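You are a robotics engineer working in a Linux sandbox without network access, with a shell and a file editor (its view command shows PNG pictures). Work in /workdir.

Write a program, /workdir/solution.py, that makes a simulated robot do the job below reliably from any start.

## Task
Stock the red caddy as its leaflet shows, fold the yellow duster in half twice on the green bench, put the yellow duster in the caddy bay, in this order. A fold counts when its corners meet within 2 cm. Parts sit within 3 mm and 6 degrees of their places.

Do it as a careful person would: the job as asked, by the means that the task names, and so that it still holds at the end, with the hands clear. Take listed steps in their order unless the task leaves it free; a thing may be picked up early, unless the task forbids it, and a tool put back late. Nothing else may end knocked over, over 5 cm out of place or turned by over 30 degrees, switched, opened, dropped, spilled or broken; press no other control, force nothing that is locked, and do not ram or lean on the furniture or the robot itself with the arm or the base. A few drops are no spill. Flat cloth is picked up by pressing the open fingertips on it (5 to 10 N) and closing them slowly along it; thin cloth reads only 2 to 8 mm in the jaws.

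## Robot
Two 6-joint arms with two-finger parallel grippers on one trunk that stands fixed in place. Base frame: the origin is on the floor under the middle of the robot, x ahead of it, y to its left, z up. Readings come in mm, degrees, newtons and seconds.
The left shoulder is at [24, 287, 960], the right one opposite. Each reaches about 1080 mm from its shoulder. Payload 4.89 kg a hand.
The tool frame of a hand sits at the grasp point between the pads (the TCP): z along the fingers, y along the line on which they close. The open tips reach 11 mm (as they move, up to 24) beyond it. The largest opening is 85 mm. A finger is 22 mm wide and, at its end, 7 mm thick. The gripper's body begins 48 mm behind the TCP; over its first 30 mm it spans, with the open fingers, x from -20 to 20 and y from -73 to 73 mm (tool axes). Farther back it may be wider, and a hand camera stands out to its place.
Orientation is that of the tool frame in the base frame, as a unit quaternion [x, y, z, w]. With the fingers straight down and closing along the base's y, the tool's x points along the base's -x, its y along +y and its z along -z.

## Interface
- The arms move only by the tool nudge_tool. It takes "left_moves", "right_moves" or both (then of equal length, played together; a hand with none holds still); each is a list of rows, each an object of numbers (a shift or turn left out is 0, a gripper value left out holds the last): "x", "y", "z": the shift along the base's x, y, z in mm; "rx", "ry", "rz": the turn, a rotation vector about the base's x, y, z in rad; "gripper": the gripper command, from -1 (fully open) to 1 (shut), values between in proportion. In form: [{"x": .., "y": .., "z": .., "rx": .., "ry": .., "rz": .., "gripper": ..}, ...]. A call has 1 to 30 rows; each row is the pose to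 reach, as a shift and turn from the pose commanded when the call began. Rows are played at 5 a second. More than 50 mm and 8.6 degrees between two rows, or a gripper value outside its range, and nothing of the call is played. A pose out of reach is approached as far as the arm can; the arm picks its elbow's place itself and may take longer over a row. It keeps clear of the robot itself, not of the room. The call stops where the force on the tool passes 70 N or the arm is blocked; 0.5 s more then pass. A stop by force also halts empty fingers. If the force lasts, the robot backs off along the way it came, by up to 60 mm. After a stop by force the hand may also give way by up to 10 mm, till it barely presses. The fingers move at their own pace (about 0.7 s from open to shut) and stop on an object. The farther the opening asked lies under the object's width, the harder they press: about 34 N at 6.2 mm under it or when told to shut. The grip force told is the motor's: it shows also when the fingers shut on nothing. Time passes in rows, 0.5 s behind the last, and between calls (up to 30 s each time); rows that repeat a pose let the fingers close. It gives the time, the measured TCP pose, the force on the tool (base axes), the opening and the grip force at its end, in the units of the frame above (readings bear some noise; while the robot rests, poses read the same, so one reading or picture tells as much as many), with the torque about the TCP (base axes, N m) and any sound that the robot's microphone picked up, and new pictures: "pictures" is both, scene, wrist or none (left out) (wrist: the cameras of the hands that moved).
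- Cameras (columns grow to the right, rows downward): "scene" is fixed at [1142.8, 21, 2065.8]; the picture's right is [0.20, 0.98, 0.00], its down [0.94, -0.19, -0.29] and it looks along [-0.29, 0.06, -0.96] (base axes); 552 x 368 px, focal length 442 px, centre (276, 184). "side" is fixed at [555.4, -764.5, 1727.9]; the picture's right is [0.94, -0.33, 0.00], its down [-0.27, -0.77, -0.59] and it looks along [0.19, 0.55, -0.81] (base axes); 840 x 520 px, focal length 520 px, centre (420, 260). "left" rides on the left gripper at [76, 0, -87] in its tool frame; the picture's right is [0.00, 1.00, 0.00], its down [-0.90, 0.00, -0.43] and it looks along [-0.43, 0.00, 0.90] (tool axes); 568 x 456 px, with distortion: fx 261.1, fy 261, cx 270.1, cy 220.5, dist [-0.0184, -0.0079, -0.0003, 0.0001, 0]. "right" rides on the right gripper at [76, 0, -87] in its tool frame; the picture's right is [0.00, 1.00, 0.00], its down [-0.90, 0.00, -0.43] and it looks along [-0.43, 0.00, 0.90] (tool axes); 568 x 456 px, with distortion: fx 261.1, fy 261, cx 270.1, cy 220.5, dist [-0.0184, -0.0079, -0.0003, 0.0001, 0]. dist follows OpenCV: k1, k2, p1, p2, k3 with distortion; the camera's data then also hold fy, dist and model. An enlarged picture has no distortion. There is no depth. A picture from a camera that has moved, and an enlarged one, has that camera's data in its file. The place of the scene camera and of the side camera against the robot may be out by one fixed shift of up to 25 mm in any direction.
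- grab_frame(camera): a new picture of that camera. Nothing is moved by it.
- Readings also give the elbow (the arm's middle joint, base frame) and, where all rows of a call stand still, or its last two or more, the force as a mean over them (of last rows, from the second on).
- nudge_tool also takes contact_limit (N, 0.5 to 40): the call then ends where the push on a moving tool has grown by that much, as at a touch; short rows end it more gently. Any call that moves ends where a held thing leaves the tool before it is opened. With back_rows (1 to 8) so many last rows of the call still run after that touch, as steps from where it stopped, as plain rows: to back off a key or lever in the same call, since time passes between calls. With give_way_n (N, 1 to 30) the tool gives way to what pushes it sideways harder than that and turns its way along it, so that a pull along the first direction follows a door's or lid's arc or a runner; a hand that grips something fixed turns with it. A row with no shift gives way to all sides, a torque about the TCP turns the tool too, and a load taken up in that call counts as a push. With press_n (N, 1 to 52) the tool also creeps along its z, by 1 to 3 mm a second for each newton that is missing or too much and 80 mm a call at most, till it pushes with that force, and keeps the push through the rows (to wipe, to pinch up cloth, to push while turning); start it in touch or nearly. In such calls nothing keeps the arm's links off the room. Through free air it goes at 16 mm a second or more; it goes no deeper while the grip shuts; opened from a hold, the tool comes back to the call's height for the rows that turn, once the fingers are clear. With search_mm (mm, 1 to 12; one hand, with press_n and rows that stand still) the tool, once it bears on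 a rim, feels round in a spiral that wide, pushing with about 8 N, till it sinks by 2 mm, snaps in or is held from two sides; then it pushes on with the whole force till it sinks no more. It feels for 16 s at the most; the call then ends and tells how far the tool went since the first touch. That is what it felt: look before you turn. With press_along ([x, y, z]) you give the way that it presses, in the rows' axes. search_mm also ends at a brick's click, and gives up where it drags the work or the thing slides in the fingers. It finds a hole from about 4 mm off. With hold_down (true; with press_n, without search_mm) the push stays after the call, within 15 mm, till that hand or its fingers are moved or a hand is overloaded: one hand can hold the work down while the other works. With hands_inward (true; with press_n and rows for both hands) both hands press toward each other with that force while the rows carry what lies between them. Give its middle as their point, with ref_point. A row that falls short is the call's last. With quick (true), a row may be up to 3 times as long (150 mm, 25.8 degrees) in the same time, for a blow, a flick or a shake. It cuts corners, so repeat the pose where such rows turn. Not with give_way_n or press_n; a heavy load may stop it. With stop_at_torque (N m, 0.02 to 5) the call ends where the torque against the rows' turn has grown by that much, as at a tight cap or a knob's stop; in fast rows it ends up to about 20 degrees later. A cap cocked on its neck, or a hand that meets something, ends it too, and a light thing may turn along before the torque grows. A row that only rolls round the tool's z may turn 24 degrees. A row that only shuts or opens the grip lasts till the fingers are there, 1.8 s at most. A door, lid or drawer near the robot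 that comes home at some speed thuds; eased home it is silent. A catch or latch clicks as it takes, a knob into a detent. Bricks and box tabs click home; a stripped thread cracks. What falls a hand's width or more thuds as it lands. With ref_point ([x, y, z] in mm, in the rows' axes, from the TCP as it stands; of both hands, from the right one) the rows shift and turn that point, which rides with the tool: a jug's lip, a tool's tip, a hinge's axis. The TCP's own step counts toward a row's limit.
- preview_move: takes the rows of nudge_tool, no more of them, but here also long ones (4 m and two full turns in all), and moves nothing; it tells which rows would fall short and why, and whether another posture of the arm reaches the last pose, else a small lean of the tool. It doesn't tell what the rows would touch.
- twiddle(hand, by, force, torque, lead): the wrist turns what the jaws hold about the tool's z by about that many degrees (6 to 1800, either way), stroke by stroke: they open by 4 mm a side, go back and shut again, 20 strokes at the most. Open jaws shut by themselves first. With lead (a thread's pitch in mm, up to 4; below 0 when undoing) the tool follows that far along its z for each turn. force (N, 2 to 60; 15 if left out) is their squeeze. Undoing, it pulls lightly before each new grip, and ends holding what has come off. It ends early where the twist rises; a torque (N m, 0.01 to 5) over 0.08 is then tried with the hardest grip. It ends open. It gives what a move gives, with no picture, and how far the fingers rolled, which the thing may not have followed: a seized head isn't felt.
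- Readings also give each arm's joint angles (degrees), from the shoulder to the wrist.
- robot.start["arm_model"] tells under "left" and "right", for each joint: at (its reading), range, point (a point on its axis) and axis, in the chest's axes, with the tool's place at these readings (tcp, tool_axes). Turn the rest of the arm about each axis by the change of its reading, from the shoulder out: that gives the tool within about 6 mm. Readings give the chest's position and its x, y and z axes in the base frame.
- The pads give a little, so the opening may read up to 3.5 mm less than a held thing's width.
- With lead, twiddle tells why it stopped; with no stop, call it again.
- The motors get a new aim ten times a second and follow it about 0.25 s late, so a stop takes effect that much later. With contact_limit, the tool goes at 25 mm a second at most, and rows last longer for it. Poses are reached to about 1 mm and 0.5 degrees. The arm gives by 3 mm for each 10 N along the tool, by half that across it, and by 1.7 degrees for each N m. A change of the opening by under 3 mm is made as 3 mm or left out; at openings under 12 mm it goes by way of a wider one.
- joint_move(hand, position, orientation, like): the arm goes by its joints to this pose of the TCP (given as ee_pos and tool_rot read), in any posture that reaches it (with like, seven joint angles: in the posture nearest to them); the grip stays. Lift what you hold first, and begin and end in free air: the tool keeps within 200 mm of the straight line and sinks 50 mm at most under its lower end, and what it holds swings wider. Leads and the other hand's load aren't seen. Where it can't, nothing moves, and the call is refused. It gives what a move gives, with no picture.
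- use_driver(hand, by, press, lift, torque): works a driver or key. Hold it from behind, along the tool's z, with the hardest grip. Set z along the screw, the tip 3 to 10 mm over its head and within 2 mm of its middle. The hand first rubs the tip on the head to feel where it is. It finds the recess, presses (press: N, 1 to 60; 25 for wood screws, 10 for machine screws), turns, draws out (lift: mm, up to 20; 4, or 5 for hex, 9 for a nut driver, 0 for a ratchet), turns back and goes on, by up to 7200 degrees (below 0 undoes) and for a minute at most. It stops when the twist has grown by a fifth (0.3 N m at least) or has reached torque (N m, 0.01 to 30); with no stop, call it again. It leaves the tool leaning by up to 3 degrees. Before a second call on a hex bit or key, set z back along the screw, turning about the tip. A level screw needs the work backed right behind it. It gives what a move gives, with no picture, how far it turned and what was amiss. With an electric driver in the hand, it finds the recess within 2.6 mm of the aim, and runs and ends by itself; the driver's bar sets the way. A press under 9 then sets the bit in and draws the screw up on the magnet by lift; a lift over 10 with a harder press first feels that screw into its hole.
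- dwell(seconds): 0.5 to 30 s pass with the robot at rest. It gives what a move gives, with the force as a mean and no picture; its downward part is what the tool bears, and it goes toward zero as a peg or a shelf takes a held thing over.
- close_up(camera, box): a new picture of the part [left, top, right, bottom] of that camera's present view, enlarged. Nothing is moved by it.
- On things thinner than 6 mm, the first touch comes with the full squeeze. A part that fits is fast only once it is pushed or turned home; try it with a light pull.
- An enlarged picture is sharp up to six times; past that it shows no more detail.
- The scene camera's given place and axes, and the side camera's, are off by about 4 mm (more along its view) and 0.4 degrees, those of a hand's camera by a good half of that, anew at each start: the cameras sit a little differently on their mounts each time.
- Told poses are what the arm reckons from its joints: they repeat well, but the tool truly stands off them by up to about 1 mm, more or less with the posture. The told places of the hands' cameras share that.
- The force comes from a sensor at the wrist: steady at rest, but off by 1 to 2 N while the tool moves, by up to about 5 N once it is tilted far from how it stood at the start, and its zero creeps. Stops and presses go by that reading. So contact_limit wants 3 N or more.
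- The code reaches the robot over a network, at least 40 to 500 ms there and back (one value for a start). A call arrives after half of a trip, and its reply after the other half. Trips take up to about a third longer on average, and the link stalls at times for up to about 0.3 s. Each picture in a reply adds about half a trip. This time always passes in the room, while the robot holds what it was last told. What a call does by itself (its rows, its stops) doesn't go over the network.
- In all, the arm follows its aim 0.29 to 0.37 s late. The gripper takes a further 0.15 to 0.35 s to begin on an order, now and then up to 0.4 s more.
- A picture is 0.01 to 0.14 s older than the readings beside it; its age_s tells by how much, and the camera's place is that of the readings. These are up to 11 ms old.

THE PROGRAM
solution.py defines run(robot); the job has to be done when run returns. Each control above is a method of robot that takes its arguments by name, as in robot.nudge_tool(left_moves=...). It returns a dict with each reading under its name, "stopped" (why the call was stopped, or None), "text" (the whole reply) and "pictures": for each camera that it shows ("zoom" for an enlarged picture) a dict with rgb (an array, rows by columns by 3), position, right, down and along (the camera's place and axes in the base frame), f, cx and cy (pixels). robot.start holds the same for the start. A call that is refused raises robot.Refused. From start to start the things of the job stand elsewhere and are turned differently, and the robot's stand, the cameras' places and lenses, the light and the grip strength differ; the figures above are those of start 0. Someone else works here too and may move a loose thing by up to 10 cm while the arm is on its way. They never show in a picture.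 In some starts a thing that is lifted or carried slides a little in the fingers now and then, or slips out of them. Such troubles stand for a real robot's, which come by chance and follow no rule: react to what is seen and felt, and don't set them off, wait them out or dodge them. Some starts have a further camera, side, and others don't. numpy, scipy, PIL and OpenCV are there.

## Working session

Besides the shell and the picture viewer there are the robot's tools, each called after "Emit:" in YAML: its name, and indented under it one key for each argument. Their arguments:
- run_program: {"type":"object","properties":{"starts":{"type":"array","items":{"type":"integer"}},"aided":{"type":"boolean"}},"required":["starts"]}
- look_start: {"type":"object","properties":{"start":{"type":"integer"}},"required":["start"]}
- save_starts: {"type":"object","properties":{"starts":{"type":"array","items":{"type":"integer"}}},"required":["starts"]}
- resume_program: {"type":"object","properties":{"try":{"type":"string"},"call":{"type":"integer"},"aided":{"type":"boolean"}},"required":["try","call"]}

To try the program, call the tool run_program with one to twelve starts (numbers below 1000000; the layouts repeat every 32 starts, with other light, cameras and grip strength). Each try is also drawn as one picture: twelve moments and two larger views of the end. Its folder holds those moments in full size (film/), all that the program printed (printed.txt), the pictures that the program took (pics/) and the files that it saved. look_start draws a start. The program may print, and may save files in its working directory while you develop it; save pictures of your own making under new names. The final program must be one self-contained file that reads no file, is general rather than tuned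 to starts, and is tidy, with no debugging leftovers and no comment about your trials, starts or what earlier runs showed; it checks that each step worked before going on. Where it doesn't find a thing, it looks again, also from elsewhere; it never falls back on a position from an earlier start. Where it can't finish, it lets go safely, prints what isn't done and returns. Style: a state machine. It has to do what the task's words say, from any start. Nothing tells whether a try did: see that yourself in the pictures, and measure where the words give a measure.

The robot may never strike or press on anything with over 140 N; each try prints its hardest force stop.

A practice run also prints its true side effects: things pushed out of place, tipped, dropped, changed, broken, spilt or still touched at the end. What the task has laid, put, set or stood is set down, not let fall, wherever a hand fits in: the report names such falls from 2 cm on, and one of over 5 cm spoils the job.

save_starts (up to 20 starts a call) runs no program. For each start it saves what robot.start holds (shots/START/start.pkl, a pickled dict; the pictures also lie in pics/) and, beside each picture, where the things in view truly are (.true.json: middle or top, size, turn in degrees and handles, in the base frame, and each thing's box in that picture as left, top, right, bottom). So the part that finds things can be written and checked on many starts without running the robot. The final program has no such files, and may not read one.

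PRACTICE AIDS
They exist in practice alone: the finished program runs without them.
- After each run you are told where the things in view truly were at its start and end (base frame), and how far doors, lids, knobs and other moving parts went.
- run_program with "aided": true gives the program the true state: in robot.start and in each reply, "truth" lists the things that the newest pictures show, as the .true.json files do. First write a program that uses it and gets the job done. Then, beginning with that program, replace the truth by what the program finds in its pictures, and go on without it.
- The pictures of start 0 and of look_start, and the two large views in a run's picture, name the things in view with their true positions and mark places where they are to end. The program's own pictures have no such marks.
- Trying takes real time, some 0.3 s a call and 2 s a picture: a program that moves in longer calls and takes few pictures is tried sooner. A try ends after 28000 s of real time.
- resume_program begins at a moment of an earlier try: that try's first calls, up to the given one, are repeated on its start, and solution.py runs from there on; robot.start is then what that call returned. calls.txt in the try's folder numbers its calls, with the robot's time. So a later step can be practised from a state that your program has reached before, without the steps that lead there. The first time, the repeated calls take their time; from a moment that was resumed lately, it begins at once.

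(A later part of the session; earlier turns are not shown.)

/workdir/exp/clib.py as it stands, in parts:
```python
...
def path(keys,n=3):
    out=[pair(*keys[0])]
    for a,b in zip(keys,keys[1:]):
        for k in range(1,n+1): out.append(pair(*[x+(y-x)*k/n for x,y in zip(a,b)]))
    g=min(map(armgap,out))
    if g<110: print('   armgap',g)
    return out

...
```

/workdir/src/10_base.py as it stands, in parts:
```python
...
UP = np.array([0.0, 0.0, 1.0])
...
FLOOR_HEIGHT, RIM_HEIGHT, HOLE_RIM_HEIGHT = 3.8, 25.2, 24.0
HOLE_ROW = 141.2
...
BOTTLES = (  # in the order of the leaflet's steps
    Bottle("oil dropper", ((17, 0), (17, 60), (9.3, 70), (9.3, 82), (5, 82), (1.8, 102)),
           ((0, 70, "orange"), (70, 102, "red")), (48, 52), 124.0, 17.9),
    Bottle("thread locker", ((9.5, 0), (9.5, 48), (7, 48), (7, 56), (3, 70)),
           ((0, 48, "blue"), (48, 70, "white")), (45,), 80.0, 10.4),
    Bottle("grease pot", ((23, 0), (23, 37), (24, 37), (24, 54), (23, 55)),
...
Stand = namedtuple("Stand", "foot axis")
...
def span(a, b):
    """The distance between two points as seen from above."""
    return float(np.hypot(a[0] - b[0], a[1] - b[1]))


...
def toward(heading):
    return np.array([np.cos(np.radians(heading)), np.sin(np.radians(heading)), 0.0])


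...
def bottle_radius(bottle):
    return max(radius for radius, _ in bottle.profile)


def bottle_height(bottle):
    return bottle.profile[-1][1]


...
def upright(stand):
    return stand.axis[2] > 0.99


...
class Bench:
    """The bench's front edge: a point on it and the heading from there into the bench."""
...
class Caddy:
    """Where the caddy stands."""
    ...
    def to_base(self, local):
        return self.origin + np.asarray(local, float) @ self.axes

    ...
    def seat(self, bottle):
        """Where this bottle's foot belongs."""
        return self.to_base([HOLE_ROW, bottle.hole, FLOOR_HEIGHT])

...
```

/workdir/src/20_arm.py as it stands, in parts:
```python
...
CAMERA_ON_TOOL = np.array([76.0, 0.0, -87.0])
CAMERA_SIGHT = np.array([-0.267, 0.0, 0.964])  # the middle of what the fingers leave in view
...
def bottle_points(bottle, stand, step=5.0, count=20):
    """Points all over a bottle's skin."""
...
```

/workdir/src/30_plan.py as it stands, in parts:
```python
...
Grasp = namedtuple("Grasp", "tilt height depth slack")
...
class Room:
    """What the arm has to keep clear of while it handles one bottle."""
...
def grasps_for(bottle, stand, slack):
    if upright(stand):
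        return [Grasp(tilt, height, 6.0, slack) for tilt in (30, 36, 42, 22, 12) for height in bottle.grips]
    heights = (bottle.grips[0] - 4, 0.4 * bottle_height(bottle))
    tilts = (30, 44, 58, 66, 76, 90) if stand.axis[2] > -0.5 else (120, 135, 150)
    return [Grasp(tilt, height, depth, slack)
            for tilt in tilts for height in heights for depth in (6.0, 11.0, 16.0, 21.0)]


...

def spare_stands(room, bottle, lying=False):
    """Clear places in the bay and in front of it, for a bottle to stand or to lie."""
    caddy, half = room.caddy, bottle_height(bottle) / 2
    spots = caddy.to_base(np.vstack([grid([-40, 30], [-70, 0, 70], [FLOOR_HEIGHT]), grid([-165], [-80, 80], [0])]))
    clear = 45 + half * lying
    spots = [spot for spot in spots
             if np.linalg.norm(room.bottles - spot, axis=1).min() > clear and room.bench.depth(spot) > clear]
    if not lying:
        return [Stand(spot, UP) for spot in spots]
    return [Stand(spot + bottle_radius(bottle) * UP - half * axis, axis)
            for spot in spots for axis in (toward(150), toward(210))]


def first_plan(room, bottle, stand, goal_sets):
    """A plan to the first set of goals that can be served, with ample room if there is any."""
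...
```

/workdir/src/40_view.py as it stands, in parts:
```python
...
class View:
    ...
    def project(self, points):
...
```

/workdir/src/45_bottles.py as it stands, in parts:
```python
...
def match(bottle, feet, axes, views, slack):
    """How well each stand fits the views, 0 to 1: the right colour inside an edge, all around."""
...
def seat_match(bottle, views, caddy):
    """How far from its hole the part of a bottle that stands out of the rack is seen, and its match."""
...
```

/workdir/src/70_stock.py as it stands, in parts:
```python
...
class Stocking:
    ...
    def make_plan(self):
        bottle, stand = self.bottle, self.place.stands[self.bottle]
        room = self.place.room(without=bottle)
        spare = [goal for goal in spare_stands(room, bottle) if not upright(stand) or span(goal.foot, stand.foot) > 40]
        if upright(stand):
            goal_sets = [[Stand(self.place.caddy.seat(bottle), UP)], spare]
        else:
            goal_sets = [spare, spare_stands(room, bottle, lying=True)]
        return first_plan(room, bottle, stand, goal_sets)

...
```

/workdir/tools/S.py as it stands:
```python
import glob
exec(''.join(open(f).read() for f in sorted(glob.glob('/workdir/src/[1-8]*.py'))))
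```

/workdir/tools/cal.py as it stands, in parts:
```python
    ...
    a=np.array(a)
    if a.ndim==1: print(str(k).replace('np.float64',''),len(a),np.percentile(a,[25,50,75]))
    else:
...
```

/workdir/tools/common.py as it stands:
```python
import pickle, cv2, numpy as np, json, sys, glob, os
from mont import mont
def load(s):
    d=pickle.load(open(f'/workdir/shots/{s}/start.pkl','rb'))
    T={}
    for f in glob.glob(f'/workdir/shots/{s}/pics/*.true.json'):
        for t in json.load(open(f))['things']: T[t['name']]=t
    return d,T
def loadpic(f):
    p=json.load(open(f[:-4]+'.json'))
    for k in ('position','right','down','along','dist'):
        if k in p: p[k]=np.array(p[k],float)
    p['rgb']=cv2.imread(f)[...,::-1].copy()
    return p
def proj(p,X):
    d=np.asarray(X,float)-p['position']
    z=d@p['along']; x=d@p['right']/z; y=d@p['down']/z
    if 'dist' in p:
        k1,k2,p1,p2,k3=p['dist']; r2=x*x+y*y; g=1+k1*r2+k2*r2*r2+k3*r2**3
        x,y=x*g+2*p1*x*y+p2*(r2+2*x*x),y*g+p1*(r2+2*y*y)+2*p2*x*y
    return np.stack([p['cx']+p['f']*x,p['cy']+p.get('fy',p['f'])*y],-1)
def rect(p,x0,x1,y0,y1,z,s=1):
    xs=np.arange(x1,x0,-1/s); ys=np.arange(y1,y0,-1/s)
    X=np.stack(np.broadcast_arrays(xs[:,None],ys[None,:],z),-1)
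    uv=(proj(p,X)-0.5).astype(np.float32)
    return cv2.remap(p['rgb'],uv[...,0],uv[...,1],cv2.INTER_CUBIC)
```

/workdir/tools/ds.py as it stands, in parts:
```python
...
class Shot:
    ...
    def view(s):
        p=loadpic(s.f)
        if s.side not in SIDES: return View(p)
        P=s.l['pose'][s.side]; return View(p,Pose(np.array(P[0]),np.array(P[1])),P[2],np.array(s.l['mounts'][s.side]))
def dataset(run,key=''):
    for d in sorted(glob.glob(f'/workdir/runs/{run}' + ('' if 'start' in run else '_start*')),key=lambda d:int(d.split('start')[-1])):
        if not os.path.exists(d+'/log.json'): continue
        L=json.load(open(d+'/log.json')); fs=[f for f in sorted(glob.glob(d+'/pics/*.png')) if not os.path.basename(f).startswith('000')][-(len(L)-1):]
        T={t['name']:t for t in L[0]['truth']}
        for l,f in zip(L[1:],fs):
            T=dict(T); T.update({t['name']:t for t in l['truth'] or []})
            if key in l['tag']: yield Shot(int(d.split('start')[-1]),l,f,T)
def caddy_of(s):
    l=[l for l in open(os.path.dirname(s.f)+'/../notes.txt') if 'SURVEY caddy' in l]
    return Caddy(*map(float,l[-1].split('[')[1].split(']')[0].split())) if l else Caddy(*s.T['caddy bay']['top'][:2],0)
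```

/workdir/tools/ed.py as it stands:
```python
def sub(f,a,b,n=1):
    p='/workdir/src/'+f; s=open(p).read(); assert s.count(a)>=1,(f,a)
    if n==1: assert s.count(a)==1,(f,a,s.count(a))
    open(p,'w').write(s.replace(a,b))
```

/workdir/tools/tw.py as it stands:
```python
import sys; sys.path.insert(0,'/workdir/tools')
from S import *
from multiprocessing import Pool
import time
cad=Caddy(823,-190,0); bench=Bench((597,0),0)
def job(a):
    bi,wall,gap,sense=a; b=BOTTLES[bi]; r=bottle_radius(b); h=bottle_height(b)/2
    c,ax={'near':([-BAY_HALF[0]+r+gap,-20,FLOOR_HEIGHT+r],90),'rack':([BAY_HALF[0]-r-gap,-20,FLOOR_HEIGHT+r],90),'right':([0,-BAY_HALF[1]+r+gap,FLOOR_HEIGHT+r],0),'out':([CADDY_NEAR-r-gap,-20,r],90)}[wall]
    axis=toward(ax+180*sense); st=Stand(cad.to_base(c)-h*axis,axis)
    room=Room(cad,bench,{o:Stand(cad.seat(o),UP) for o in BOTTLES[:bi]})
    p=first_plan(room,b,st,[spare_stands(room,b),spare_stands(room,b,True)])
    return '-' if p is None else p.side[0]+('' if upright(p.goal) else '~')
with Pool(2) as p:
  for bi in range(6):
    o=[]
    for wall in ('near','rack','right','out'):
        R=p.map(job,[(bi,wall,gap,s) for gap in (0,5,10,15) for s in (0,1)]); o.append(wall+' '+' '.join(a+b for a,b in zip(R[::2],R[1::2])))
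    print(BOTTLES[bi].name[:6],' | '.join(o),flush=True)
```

Emit:
run_program:
  starts: [5,7,8,9,10,11]
  aided: true

```text
start 5: the program ran to its end; ended at 1451 s after 527 calls; force stops 0; side effects: none; picture: runs/042_start5/film.png
truly, at the start (base frame, mm): oil dropper middle [749.0, -392.0, 791.0], turned -178.0 degrees; thread locker middle [720.0, 49.0, 775.0], turned 45.0 degrees; grease pot middle [648.0, -108.0, 767.0], turned 66.0 degrees; sealant stick middle [665.0, -302.0, 777.0], turned 109.0 degrees; leak tester middle [657.0, 36.0, 787.0], turned -143.0 degrees; graphite puffer middle [830.0, 49.0, 778.0], turned 88.0 degrees; yellow duster middle [832.0, 316.0, 742.0], its own corners [[655.0, 407.0, 741.0], [721.0, 157.0, 741.0], [1011.0, 209.0, 741.0], [937.0, 495.0, 741.0]], 94% lying open; green bench top [946.0, 160.0, 740.0], turned -90.0 degrees; caddy bay top [823.0, -140.0, 744.0], turned -90.0 degrees
truly, at the end (base frame, mm): oil dropper middle [964.0, -17.0, 795.0], turned 95.0 degrees; thread locker middle [964.0, -61.0, 779.0], turned 50.0 degrees; grease pot middle [965.0, -110.0, 771.0], turned 115.0 degrees; sealant stick middle [964.0, -163.0, 781.0], turned 51.0 degrees; leak tester middle [965.0, -213.0, 791.0], turned -145.0 degrees; graphite puffer middle [1066.0, -390.0, 755.0], turned -54.0 degrees; yellow duster middle [832.0, 316.0, 742.0], its own corners [[655.0, 407.0, 741.0], [721.0, 157.0, 741.0], [1011.0, 209.0, 741.0], [937.0, 495.0, 741.0]], 94% lying open; green bench top [946.0, 160.0, 740.0], turned -90.0 degrees; caddy bay top [823.0, -140.0, 744.0], turned -90.0 degrees
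CARRY: dropped
CARRY: dropped
CARRY: dropped
CARRY: dropped
CARRY: dropped
LOWER: the leak tester did not go down to its place
CARRY: dropped
GRASP: the graphite puffer is not between the fingers
ROLL_CLEAR: no hand can roll the graphite puffer clear
GRASP: the graphite puffer is not between the fingers
ROLL_CLEAR: no hand can roll the graphite puffer clear
GRASP: the graphite puffer is not between the fingers
ROLL_CLEAR: no hand can roll the graphite puffer clear
GRASP: the graphite puffer is not between the fingers
ROLL_CLEAR: no hand can roll the graphite puffer clear
ROLL_CLEAR: no hand can roll the graphite puffer clear
GRASP: the graphite puffer is not between the fingers
ROLL_CLEAR: no hand can roll the graphite puffer clear
GRASP: the graphite puffer is not between the fingers
ROLL_CLEAR: no hand can roll the graphite puffer clear
GRASP: the graphite puffer is not between the fingers
ROLL_CLEAR: no hand can roll the graphite puffer clear
GRASP: the graphite puffer is not between the fingers
ROLL_CLEAR: no hand can roll the graphite puffer clear
Not done: the graphite puffer is not in its hole; the duster is not folded twice; the duster is not in the bay.

start 7: the program ran to its end; ended at 789 s after 331 calls; force stops 0; side effects: none; picture: runs/042_start7/film.png
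truly, at the start (base frame, mm): oil dropper middle [682.0, -394.0, 791.0], turned 53.0 degrees; thread locker middle [803.0, -400.0, 775.0], turned -12.0 degrees; grease pot middle [644.0, -156.0, 767.0], turned -156.0 degrees; sealant stick middle [668.0, -246.0, 777.0], turned -62.0 degrees; leak tester middle [710.0, 5.0, 787.0], turned -36.0 degrees; graphite puffer middle [632.0, -39.0, 778.0], turned 117.0 degrees; yellow duster middle [828.0, 277.0, 742.0], its own corners [[671.0, 399.0, 741.0], [690.0, 140.0, 741.0], [984.0, 139.0, 741.0], [964.0, 434.0, 741.0]], 94% lying open; green bench top [946.0, 110.0, 740.0], turned -90.0 degrees; caddy bay top [823.0, -190.0, 744.0], turned -90.0 degrees
truly, at the end (base frame, mm): oil dropper middle [965.0, -66.0, 795.0], turned 138.0 degrees; thread locker middle [964.0, -111.0, 779.0], turned -59.0 degrees; grease pot middle [964.0, -160.0, 771.0], turned 60.0 degrees; sealant stick middle [964.0, -212.0, 781.0], turned 168.0 degrees; leak tester middle [965.0, -263.0, 791.0], turned -59.0 degrees; graphite puffer middle [964.0, -316.0, 782.0], turned 87.0 degrees; yellow duster middle [828.0, 277.0, 742.0], its own corners [[671.0, 399.0, 741.0], [690.0, 140.0, 741.0], [984.0, 139.0, 741.0], [964.0, 434.0, 741.0]], 94% lying open; green bench top [946.0, 110.0, 740.0], turned -90.0 degrees; caddy bay top [823.0, -190.0, 744.0], turned -90.0 degrees
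CARRY: dropped
CARRY: dropped
CARRY: dropped
CARRY: stopped in row 15 (right hand): the held thing left the tool; the commanded pose is now the measured one
CARRY: dropped
CARRY: dropped
Not done: the duster is not folded twice; the duster is not in the bay.

start 8: the program ran to its end; ended at 643 s after 273 calls; force stops 0; side effects: none; picture: runs/042_start8/film.png
truly, at the start (base frame, mm): oil dropper middle [656.0, -161.0, 791.0], turned 121.0 degrees; thread locker middle [698.0, -36.0, 775.0], turned 41.0 degrees; grease pot middle [687.0, -466.0, 767.0], turned -90.0 degrees; sealant stick middle [767.0, -35.0, 777.0], turned 159.0 degrees; leak tester middle [640.0, -66.0, 787.0], turned -16.0 degrees; graphite puffer middle [661.0, -321.0, 778.0], turned 147.0 degrees; yellow duster middle [822.0, 217.0, 742.0], its own corners [[636.0, 289.0, 741.0], [729.0, 47.0, 741.0], [1011.0, 130.0, 741.0], [907.0, 407.0, 741.0]], 94% lying open; green bench top [946.0, 60.0, 740.0], turned -90.0 degrees; caddy bay top [824.0, -240.0, 744.0], turned -90.0 degrees; red caddy middle [856.0, -240.0, 753.0], turned -90.0 degrees
truly, at the end (base frame, mm): oil dropper middle [963.0, -117.0, 795.0], turned -45.0 degrees; thread locker middle [963.0, -161.0, 779.0], turned -46.0 degrees; grease pot middle [963.0, -211.0, 771.0], turned 157.0 degrees; sealant stick middle [964.0, -263.0, 781.0], turned -92.0 degrees; leak tester middle [964.0, -314.0, 791.0], turned -166.0 degrees; graphite puffer middle [964.0, -366.0, 782.0], turned 132.0 degrees; yellow duster middle [822.0, 217.0, 742.0], its own corners [[636.0, 289.0, 741.0], [729.0, 47.0, 741.0], [1011.0, 130.0, 741.0], [907.0, 407.0, 741.0]], 94% lying open; green bench top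 [946.0, 60.0, 740.0], turned -90.0 degrees; caddy bay top [822.0, -242.0, 744.0], turned -90.0 degrees
CARRY: dropped
CARRY: dropped
CARRY: dropped
CARRY: dropped
CARRY: dropped
CARRY: dropped
Not done: the duster is not folded twice; the duster is not in the bay.

start 9: the program ran to its end; ended at 492 s after 190 calls; force stops 0; side effects: caddy graphite on the floor; picture: runs/042_start9/film.png
truly, at the start (base frame, mm): oil dropper middle [663.0, -163.0, 791.0], turned -117.0 degrees; thread locker middle [701.0, 5.0, 775.0], turned -47.0 degrees; grease pot middle [683.0, -392.0, 767.0], turned 40.0 degrees; sealant stick middle [630.0, -218.0, 777.0], turned 84.0 degrees; leak tester middle [667.0, -97.0, 787.0], turned -88.0 degrees; graphite puffer middle [864.0, 41.0, 778.0], turned -63.0 degrees; yellow duster middle [856.0, 213.0, 742.0], its own corners [[704.0, 341.0, 741.0], [713.0, 82.0, 741.0], [1007.0, 69.0, 741.0], [998.0, 365.0, 741.0]], 93% lying open; green bench top [946.0, 110.0, 740.0], turned -90.0 degrees; caddy bay top [823.0, -190.0, 744.0], turned -90.0 degrees; red caddy middle [856.0, -190.0, 753.0], turned -90.0 degrees
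truly, at the end (base frame, mm): oil dropper middle [966.0, -67.0, 795.0], turned -125.0 degrees; thread locker middle [965.0, -111.0, 779.0], turned -94.0 degrees; grease pot middle [965.0, -160.0, 771.0], turned -48.0 degrees; sealant stick middle [965.0, -212.0, 781.0], turned -20.0 degrees; leak tester middle [965.0, -262.0, 791.0], turned -113.0 degrees; graphite puffer middle [737.0, -1192.0, 15.0], turned 102.0 degrees; yellow duster middle [856.0, 213.0, 742.0], its own corners [[704.0, 341.0, 741.0], [713.0, 82.0, 741.0], [1007.0, 69.0, 741.0], [998.0, 365.0, 741.0]], 93% lying open; green bench top [946.0, 110.0, 740.0], turned -90.0 degrees; caddy bay top [823.0, -190.0, 744.0], turned -90.0 degrees
CARRY: dropped
CARRY: dropped
CARRY: dropped
CARRY: dropped
Not done: the duster is not folded twice; the duster is not in the bay.

start 10: the program ran to its end; ended at 568 s after 184 calls; force stops 0; side effects: none; picture: runs/042_start10/film.png
truly, at the start (base frame, mm): oil dropper middle [650.0, -168.0, 791.0], turned -102.0 degrees; thread locker middle [719.0, 102.0, 775.0], turned 103.0 degrees; grease pot middle [650.0, -72.0, 767.0], turned -100.0 degrees; sealant stick middle [773.0, -341.0, 777.0], turned -165.0 degrees; leak tester middle [641.0, 123.0, 787.0], turned -80.0 degrees; graphite puffer middle [811.0, 146.0, 778.0], turned 82.0 degrees; yellow duster middle [804.0, 351.0, 742.0], its own corners [[620.0, 426.0, 741.0], [708.0, 182.0, 741.0], [992.0, 260.0, 741.0], [893.0, 539.0, 741.0]], 94% lying open; green bench top [946.0, 210.0, 740.0], turned -90.0 degrees; caddy bay top [823.0, -90.0, 744.0], turned -90.0 degrees
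truly, at the end (base frame, mm): oil dropper middle [965.0, 33.0, 795.0], turned -47.0 degrees; thread locker middle [816.0, 115.0, 750.0], turned -88.0 degrees; grease pot middle [650.0, -72.0, 767.0], turned -100.0 degrees; sealant stick middle [773.0, -341.0, 777.0], turned -165.0 degrees; leak tester middle [641.0, 123.0, 787.0], turned -80.0 degrees; graphite puffer middle [811.0, 146.0, 778.0], turned 82.0 degrees; yellow duster middle [804.0, 351.0, 742.0], its own corners [[620.0, 426.0, 741.0], [708.0, 182.0, 741.0], [992.0, 260.0, 741.0], [893.0, 539.0, 741.0]], 94% lying open; green bench top [946.0, 210.0, 740.0], turned -90.0 degrees; caddy bay top [823.0, -90.0, 744.0], turned -90.0 degrees
CARRY: dropped
CARRY: dropped
ROLL_CLEAR: no hand can roll the thread locker clear
ROLL_CLEAR: no hand can roll the thread locker clear
ROLL_CLEAR: no hand can roll the thread locker clear
ROLL_CLEAR: no hand can roll the thread locker clear
ROLL_CLEAR: no hand can roll the thread locker clear
ROLL_CLEAR: no hand can roll the thread locker clear
ROLL_CLEAR: no hand can roll the thread locker clear
ROLL_CLEAR: no hand can roll the thread locker clear
ROLL_CLEAR: no hand can roll the thread locker clear
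ROLL_CLEAR: no hand can roll the thread locker clear
ROLL_CLEAR: no hand can roll the thread locker clear
ROLL_CLEAR: no hand can roll the thread locker clear
Not done: the thread locker is not in its hole; the grease pot is not in its hole; the sealant stick is not in its hole; the leak tester is not in its hole; the graphite puffer is not in its hole; the duster is not folded twice; the duster is not in the bay.

start 11: the program ran to its end; ended at 646 s after 274 calls; force stops 0; side effects: none; picture: runs/042_start11/film.png
truly, at the start (base frame, mm): oil dropper middle [605.0, -408.0, 791.0], turned -19.0 degrees; thread locker middle [670.0, -238.0, 775.0], turned 4.0 degrees; grease pot middle [655.0, -124.0, 767.0], turned -74.0 degrees; sealant stick middle [821.0, -413.0, 777.0], turned -82.0 degrees; leak tester middle [856.0, 55.0, 787.0], turned -13.0 degrees; graphite puffer middle [638.0, -3.0, 778.0], turned 104.0 degrees; yellow duster middle [805.0, 256.0, 742.0], its own corners [[627.0, 345.0, 741.0], [696.0, 95.0, 741.0], [985.0, 151.0, 741.0], [908.0, 437.0, 741.0]], 94% lying open; green bench top [946.0, 110.0, 740.0], turned -90.0 degrees; caddy bay top [823.0, -190.0, 744.0], turned -90.0 degrees; red caddy middle [856.0, -190.0, 753.0], turned -90.0 degrees; caddy leaflet middle [1141.0, -252.0, 873.0], turned -98.0 degrees
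truly, at the end (base frame, mm): oil dropper middle [965.0, -66.0, 795.0], turned 176.0 degrees; thread locker middle [964.0, -111.0, 779.0], turned -31.0 degrees; grease pot middle [964.0, -161.0, 771.0], turned -153.0 degrees; sealant stick middle [965.0, -211.0, 781.0], turned -94.0 degrees; leak tester middle [964.0, -262.0, 791.0], turned -105.0 degrees; graphite puffer middle [964.0, -315.0, 782.0], turned -55.0 degrees; yellow duster middle [805.0, 256.0, 742.0], its own corners [[627.0, 345.0, 741.0], [696.0, 95.0, 741.0], [985.0, 151.0, 741.0], [908.0, 437.0, 741.0]], 94% lying open; green bench top [946.0, 110.0, 740.0], turned -90.0 degrees; caddy bay top [823.0, -190.0, 744.0], turned -90.0 degrees
CARRY: dropped
CARRY: dropped
CARRY: dropped
CARRY: dropped
CARRY: dropped
CARRY: dropped
Not done: the duster is not folded twice; the duster is not in the bay.
```

```bash
cd /workdir && f(){ sed 's/np.float64//g; s/  */ /g' | cut -c1-150; }; grep -A12 "drop graph" runs/042_start9/notes.txt | f; echo; grep -A22 "drop graph" runs/042_start5/notes.txt | f; echo; grep -A8 "drop threa" runs/042_start10/notes.txt | f; ls runs/042_start9/pics | tail -4
```

```text
 !! ###### drop graph 25 of 25
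 361 2s 40 LET_GO graph err [-0.8 -0.2 0. ] tilt 0 axis [0.0, 0.0, 1.0] w 41.3 off [-0.4 0.2 94.4] F [1.5, 1.6, 0.0]
 label graphite puffer 0.56
 383 19s 43 SEARCH_NEARBY graph err [ 0.3 0.6 -0.3] tilt 90 axis [0.96, -0.26, 0.0]
 383 1s 43 HOVER graph err [ 0.3 0.6 -0.3] tilt 90 axis [0.96, -0.26, 0.0]
 404 16s 43 ROLL_CLEAR graph err [ 0.3 0.6 -0.3] tilt 90 axis [0.96, -0.26, 0.0]
 420 16s 46 SEARCH_NEARBY graph err [230.3 865.6 764.7] tilt 90 axis [0.96, -0.26, 0.0]
 455 32s 51 SEARCH_BENCH graph
 483 22s 54 SEARCH_NEARBY graph err [227.5 877.2 766.8] tilt 90 axis [0.0, 0.0, 1.0]

 !! ###### drop graph 22 of 23
 696 2s 69 LET_GO graph err [-1.8 0. 0. ] tilt 0 axis [0.0, 0.0, 1.0] w 40.5 off [-0.2 0.7 94.1] F [1.1, -0.2, -0.7]
 label graphite puffer 0.12
 719 19s 72 SEARCH_NEARBY graph err [ 0. 1. -0.3] tilt 90 axis [1.0, -0.09, 0.0]
 719 1s 72 HOVER graph err [ 0. 1. -0.3] tilt 90 axis [1.0, -0.09, 0.0]
 741 15s 72 ROLL_CLEAR graph err [ 0. 1. -0.3] tilt 90 axis [1.0, -0.09, 0.0]
 label graphite puffer 0.52
 758 16s 75 SEARCH_NEARBY graph err [ 0.1 1.3 -0.3] tilt 90 axis [1.0, -0.09, 0.0]
 758 1s 75 HOVER graph err [ 0.1 1.3 -0.3] tilt 90 axis [1.0, -0.09, 0.0]
 780 18s 75 ROLL_CLEAR graph err [ 0.1 1.3 -0.3] tilt 90 axis [1.0, -0.09, 0.0]
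 label graphite puffer -0.04
 797 16s 78 SEARCH_NEARBY graph err [ 0.6 0.2 -13.1] tilt 90 axis [1.0, 0.02, 0.01]
 797 0s 78 HOVER graph err [ 0.6 0.2 -13.1] tilt 90 axis [1.0, 0.02, 0.01]
 814 11s 78 ROLL_CLEAR graph err [ 0.6 0.2 -13.1] tilt 90 axis [1.0, 0.02, 0.01]
 label graphite puffer -0.6
 834 16s 81 SEARCH_NEARBY graph err [-1.3 1. 0.5] tilt 90 axis [1.0, 0.02, -0.0]
 842 5s 82 HOVER graph err [-74.3 -24. -0.5] tilt 90 axis [1.0, 0.02, -0.0] right (90, 30.400000000000002, 21.0, 20.0) score 1.0
 label graphite puffer 0.52
 867 19s 85 SEARCH_NEARBY graph err [-111.8 103.7 21.3] tilt 90 axis [-0.29, -0.75, 0.6]
 882 12s 86 HOVER graph err [-110. 105.5 21.3] tilt 90 axis [-0.25, -0.76, 0.6] right (30, 54, 6.0, 20.0) score 13.8
 !! Setback the graphite puffer is not between the fingers
 885 3s 87 GRASP graph err [-110. 105.5 21.3] tilt 90 axis [-0.25, -0.76, 0.6] w 49.1 off [292.2 -79. -8.1] F [0.3, 0.1, 0.4]
 889 2s 87 LET_GO graph err [-110. 105.5 21.3] tilt 90 axis [-0.25, -0.76, 0.6] w 41.2 off [291.5 -78.9 102.7] F [0.6, -0.2, 0.5]

 !! ###### drop threa 6 of 17
 199 2s 20 LET_GO threa err [-0.8 -0. 0. ] tilt 0 axis [0.0, 0.0, 1.0] w 30.8 off [-136.4 47.3 107.2] F [0.0, -1.0, 0.1]
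 label thread locker 1.0
 222 20s 23 SEARCH_NEARBY threa err [ 1.3 0.6 -0.5] tilt 90 axis [1.0, 0.03, 0.0]
 222 1s 23 HOVER threa err [ 1.3 0.6 -0.5] tilt 90 axis [1.0, 0.03, 0.0]
 !! Setback no hand can roll the thread locker clear
 222 0s 23 ROLL_CLEAR threa err [ 1.3 0.6 -0.5] tilt 90 axis [1.0, 0.03, 0.0]
 label thread locker 1.0
 250 22s 26 SEARCH_NEARBY threa err [1.1 0.2 1.7] tilt 90 axis [1.0, 0.02, 0.02]
225_right.json
225_right.png
227_right.json
227_right.png
```

```bash
cd /workdir && python3 - <<'EOF'
import glob,re
for d in sorted(glob.glob('runs/0[234]*')):
    try: L=open(d+'/notes.txt').read().split('\n')
    except: continue
    if d[5:8] in('042',): continue
    for i,l in enumerate(L):
        if ('left the tool' in l and l.lstrip().startswith('stop')) or 'has slipped' in l:
            nxt=[x for x in L[i:i+8] if re.match(r' *\d+ +\d+s',x)]
            if not nxt or not any(k in nxt[0] for k in('CARRY','LOWER','LET_GO')): continue
            prev=[x for x in L[max(0,i-4):i] if ' GRASP ' in x]
            g=prev[-1].split()[0] if prev else '?'
            off0=re.search(r'off (\[.*?\])',prev[-1]).group(1) if prev else ''
            m=re.search(r'(\d+) +\d+s \d+ (\w+) (\w+).*off (\[.*?\])',nxt[0])
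            s=[x for x in nxt if 'SEARCH_NEARBY' in x]
            print(d[5:],m.group(2),m.group(3),'dt',int(m.group(1))-int(g) if g!='?' else '?',re.sub(' +',' ',off0),'->',re.sub(' +',' ',m.group(4)),re.search(r'tilt \d+',s[0]).group(0) if s and 'tilt' in s[0] else '')
EOF
```

```text
030_start7 CARRY graph dt 4 [-329.5 280.3 -3.8] -> [-187.8 132.9 37.6] tilt 0
031_start6 CARRY graph dt 2 [-314.6 308.7 -3.7] -> [-250.9 231.1 37.5] tilt 0
032_start2 CARRY greas dt 3 [-310.1 17.5 -2.6] -> [-221.4 12.2 37.9] tilt 89
034_start0 CARRY graph dt 4 [-320.8 181.9 -3.6] -> [-161. 70.7 38.4] tilt 90
034_start1 CARRY threa dt 4 [-262.9 -290.4 -3.9] -> [-68.3 -75.3 33.9] tilt 90
034_start5 CARRY oil dt 5 [-297.6 -200.3 -3.8] -> [-1.4 -0.6 35.7] tilt 0
035_start18 CARRY oil dt 4 [-242.9 -350. -3.5] -> [ -96.2 -137.7 39.2] tilt 90
035_start18 CARRY oil dt 4 [-302.3 -204.6 -3.6] -> [-39.6 -26.6 34.3] tilt 0
035_start20 CARRY greas dt 2 [-306.5 -24.1 -3.3] -> [-269.4 -21.3 37.9] tilt 0
035_start20 CARRY graph dt 3 [-280.8 274.9 -4.3] -> [-205.9 181.7 37.2] tilt 90
035_start21 CARRY oil dt 6 [-239. -352.8 -3.7] -> [-27.5 -40.9 34.1] tilt 90
035_start6 CARRY greas dt 4 [-315.3 -227.8 -3.9] -> [-122.1 -88.6 36.5] tilt 0
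038_start41 CARRY oil dt 2 [-302.7 -96.5 -3.7] -> [-287.8 -91.6 53.6] tilt 0
038_start43 CARRY graph dt 6 [-323.5 317. -4.2] -> [-69.8 12.1 49.5] tilt 90
038_start43 CARRY graph dt 2 [110.2 5.9 -6.3] -> [83.3 4.9 40. ] tilt 90
038_start48 CARRY threa dt 9 [-314.2 27.7 -3.5] -> [ 0.3 0.5 55.5] tilt 0
038_start48 CARRY greas dt 4 [-296.4 -26.7 -3.5] -> [-130.8 -12.5 33.2] tilt 89
041_start0 LET_GO threa dt ?  -> [ 49.4 56.2 107.3] tilt 0
041_start2 LET_GO graph dt ?  -> [-30.9 20.6 86.9] tilt 0
041_start4 CARRY threa dt 2 [-300.9 -155.7 -4. ] -> [-264.5 -135.9 55.7] tilt 90
```

```bash
cd /workdir && cat > tools/tr.py <<'EOF'
import sys; sys.path.insert(0,'/workdir/tools')
from S import *
from multiprocessing import Pool
if len(sys.argv)>1:
    def grasps_for(bottle, stand, slack):
        if upright(stand):
            return [Grasp(tilt, height, 6.0, slack) for tilt in (30, 36, 42, 22, 12) for height in bottle.grips]
        heights = (bottle.grips[0] - 4, 0.4 * bottle_height(bottle))
        tilts = (30, 44, 58, 66, 76, 90,110,130) if stand.axis[2] > -0.5 else (120, 135, 150)
        return [Grasp(tilt, height, depth, slack) for tilt in tilts for height in heights for depth in (6.0, 11.0, 16.0, 21.0)]
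def job(a):
    bi,X,hd=a; b=BOTTLES[bi]; r=bottle_radius(b); h=bottle_height(b)/2
    cad=Caddy(X,-190,0); bench=Bench((X-227,0),0); axis=toward(hd)
    room=Room(cad,bench,{o:Stand(cad.seat(o),UP) for o in BOTTLES[:bi]})
    for dv in range(0,60,3):
        st=Stand(cad.to_base([HOLE_ROW,b.hole-dv,RIM_HEIGHT+r])-h*axis,axis)
        if KDTree(room.bottles).query(bottle_points(b,st))[0].min()>4: break
    o=''
    for rm in (room,Room(cad,bench,{o:Stand(cad.seat(o),UP) for o in BOTTLES[:max(bi-1,0)]})):
        p=first_plan(rm,b,st,[spare_stands(rm,b),spare_stands(rm,b,True)])
        if p: return o+p.side[0]+('' if upright(p.goal) else '~')
        o+='-'
    return o
with Pool(2) as p:
  for bi in range(6):
    print(BOTTLES[bi].name[:6],' | '.join(' '.join('%-3s'%x for x in p.map(job,[(bi,X,hd) for hd in range(0,360,45)])) for X in (823,873)),flush=True)
EOF
time python3 tools/tr.py; time python3 tools/tr.py x
```

```text
oil dr --  l~  l   r   r   r   r   r~  | --  --  r~  l   r   r   r   r~ 
thread --  --  r~  r~  -r  r   r   r~  | --  --  --  --  -r  r   --  -- 
grease --  r~  r   r   r   r   r   r   | --  --  r   r   r   r   r   r~ 
sealan --  r~  r   r   r   r   r   r~  | --  --  r~  r   r   r   r   -- 
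leak t --  r~  r   r   r   r   r   r   | --  r~  r   r   r   r   r   r~ 
graphi r~  r~  r   r~  r   r   r   r   | --  --  r~  r~  r   r   r   r~ 
oil dr --  l~  l   r   r   r   r   r~  | --  --  r~  l   r   r   r   r~ 
thread --  --  r~  r~  -r  r   r   r~  | --  --  --  --  -r  r   --  -- 
grease --  r~  r   r   r   r   r   r   | --  --  r   r   r   r   r   r~ 
sealan --  r~  r   r   r   r   r   r~  | --  --  r~  r   r   r   r   -- 
leak t --  r~  r   r   r   r   r   r   | --  r~  r   r   r   r   r   r~ 
graphi r~  r~  r   r~  r   r   r   r   | --  --  r~  r~  r   r   r   r~ 
real	1m16.955s
user	2m25.203s
sys	0m0.128s

real	1m20.594s
user	2m31.567s
sys	0m0.146s
```

```bash
cd /workdir && python3 - <<'EOF'
import sys; sys.path.insert(0,'tools')
from ed import sub
sub('30_plan.py','(30, 44, 58, 66, 76, 90) if','(30, 44, 58, 66, 76, 90, 108, 126) if')
sub('30_plan.py','''def spare_stands(room, bottle, lying=False):
    """Clear places in the bay and in front of it, for a bottle to stand or to lie."""''','''def spare_stands(room, bottle, lying=()):
    """Clear places in the bay and in front of it, for a bottle to stand, or to lie at these headings."""''')
sub('30_plan.py','clear = 45 + half * lying','clear = 45 + half * bool(lying)')
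sub('30_plan.py','for spot in spots for axis in (toward(150), toward(210))]','for spot in spots for axis in map(toward, lying)]')
sub('70_stock.py','goal_sets = [spare, spare_stands(room, bottle, lying=True)]','goal_sets = [spare, spare_stands(room, bottle, (150, 210)), spare_stands(room, bottle, (-30, 30))]')
EOF
sed -i 's/spare_stands(rm,b,True)/spare_stands(rm,b,(150,210)),spare_stands(rm,b,(-30,30))/' tools/tr.py; sed -i 's/spare_stands(room,b,True)/spare_stands(room,b,(150,210)),spare_stands(room,b,(-30,30))/' tools/tw.py; time python3 tools/tr.py
```

```text
oil dr r~  r~  l   r   r   r   r   r~  | r~  r~  r~  l   r   r   r   r~ 
thread -r~ r~  r~  r~  -r  r   r   r~  | -r~ --  --  --  -r  r   --  -- 
grease r~  r~  r   r   r   r   r   r   | r~  r~  r   r   r   r   r   r~ 
sealan r~  r~  r   r   r   r   r   r~  | r~  r~  r~  r   r   r   r   r~ 
leak t r~  r~  r   r   r   r   r   r   | r~  r~  r   r   r   r   r   r~ 
graphi r~  r~  r   r~  r   r   r   r   | --  r~  r~  r~  r   r   r   r~ 
real	1m36.062s
user	2m59.862s
sys	0m0.120s
```

```bash
cd /workdir && cat > tools/ts2.py <<'EOF'
import sys; sys.path.insert(0,'/workdir/tools')
from ds import *
from multiprocessing import Pool
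key=sys.argv[1]; n=3 if 'NEAR' in key else 1
shots=[s for run in sys.argv[2:] for s in dataset(run,key)]
jobs=[shots[i:i+n] for i in range(0,len(shots)-n+1,n)]
def job(g):
    s=g[-1]; bay=s.T['caddy bay']; cad=caddy_of(s)
    if span(cad.origin,bay['top'])>4: cad=Caddy(*bay['top'][:2],bay['yaw']+90)
    V=[x.view() for x in g]; o=[]
    v=V[len(V)//2]; P=s.l['pose'][s.side]; rot=np.array(P[1]); tgt=np.array(P[0])+rot@(CAMERA_ON_TOOL+280*CAMERA_SIGHT)
    for b in BOTTLES:
        T=s.T[b.name]; seated=np.linalg.norm(cad.seat(b)+bottle_height(b)/2*UP-T['centre'])<4
        off,sc=seat_match(b,V,cad); o.append((b.name,seated,round(sc,2),round(off,1),int(span(tgt,cad.seat(b))),s.f[14:26]+s.f[-14:-10]))
    return o
with Pool(2) as p: R=sum(p.map(job,jobs),[])
for b in BOTTLES:
    for near in ((1,0) if n==3 else (None,)):
        f=lambda x: x[0]==b.name and (near is None or (x[4]<110)==near)
        y=sorted(x[2:] for x in R if f(x) and x[1]); no=sorted((x[2:] for x in R if f(x) and not x[1] and x[3]<5),reverse=True)
        print(b.name[:5],near,len(y),'seated',[x[0] for x in y[:5]],'med',y[len(y)//2][0] if y else '', '| not',len(no),[x[0] for x in no[:4]],no[0][-1] if no else '')
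EOF
python3 tools/ts2.py SEARCH_NEARBY 042 041_start0 041_start4 038 035; python3 tools/ts2.py INSPECT_RACK 038 035 034
```

```text
oil d 1 4 seated [0.35, 0.38, 0.43, 0.47] med 0.43 | not 4 [0.02, 0.01, 0.01, 0.0] 035_start21//045
oil d 0 83 seated [0.0, 0.0, 0.0, 0.0, 0.0] med 0.43 | not 6 [0.01, 0.01, 0.01, 0.0] 038_start41//051
threa 1 3 seated [0.32, 0.37, 0.4] med 0.37 | not 2 [0.05, 0.05] 042_start11//092
threa 0 61 seated [0.0, 0.0, 0.0, 0.0, 0.0] med 0.35 | not 0 [] 
greas 1 6 seated [0.32, 0.35, 0.38, 0.41, 0.42] med 0.41 | not 2 [0.0, 0.0] 035_start18//087
greas 0 47 seated [0.0, 0.0, 0.02, 0.08, 0.09] med 0.32 | not 8 [0.0, 0.0, 0.0, 0.0] 042_start8/p/048
seala 1 7 seated [0.44, 0.48, 0.49, 0.49, 0.53] med 0.49 | not 11 [0.01, 0.0, 0.0, 0.0] 042_start8/p/128
seala 0 35 seated [0.02, 0.02, 0.02, 0.02, 0.02] med 0.47 | not 40 [0.01, 0.01, 0.01, 0.0] 042_start10//048
leak  1 16 seated [0.36, 0.36, 0.38, 0.38, 0.39] med 0.4 | not 3 [0.09, 0.07, 0.07] 042_start9/p/151
leak  0 20 seated [0.27, 0.28, 0.28, 0.3, 0.33] med 0.33 | not 2 [0.09, 0.06] 042_start9/p/100
graph 1 0 seated [] med  | not 19 [0.21, 0.2, 0.16, 0.15] 042_start11//205
graph 0 0 seated [] med  | not 76 [0.65, 0.57, 0.51, 0.42] 038_start48//111
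oil d None 32 seated [0.35, 0.36, 0.36, 0.37, 0.37] med 0.41 | not 1 [0.2] 034_start5/p/218
threa None 36 seated [0.31, 0.33, 0.33, 0.33, 0.34] med 0.37 | not 1 [0.27] 034_start5/p/216
greas None 40 seated [0.33, 0.35, 0.35, 0.35, 0.35] med 0.38 | not 0 [] 
seala None 40 seated [0.51, 0.51, 0.51, 0.51, 0.52] med 0.56 | not 0 [] 
leak  None 40 seated [0.19, 0.19, 0.35, 0.36, 0.36] med 0.41 | not 0 [] 
graph None 40 seated [0.0, 0.0, 0.34, 0.34, 0.5] med 0.6 | not 0 [] 
```

```bash
cd /workdir && cat > tools/ts3.py <<'EOF'
import sys; sys.path.insert(0,'/workdir/tools')
from ds import *
shots=list(dataset('038_start48','SEARCH_NEARBY')); g=[shots[i:i+3] for i in range(0,len(shots),3)][-1]
b=BOTTLES[5]; cad=caddy_of(g[0]); ims=[]
for s in g:
    v=s.view(); im=cv2.imread(s.f); print(seat_match(b,[v],cad))
    for p in v.project(bottle_points(b,Stand(cad.seat(b),UP),10,8)): cv2.circle(im,tuple(np.int32(p.clip(-999,999))),1,(0,255,255),-1)
    ims.append(im)
cv2.imwrite('/tmp/a.png',cv2.resize(np.hstack(ims),None,fx=0.75,fy=0.75)); print(g[0].T[b.name])
EOF
python3 tools/ts3.py
```

```text
(1.9930390220116798, 0.2876562793269892)
(2.618821122804777, 0.16121599865271324)
(2.525658783390749, 0.4636735988763005)
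{'name': 'graphite puffer', 'centre': [733.0, 65.0, 778.0], 'size': [29.0, 29.0, 76.0], 'yaw': 60.0, 'tilt': 0, 'foot_top_z': [740.0, 816.0]}
```

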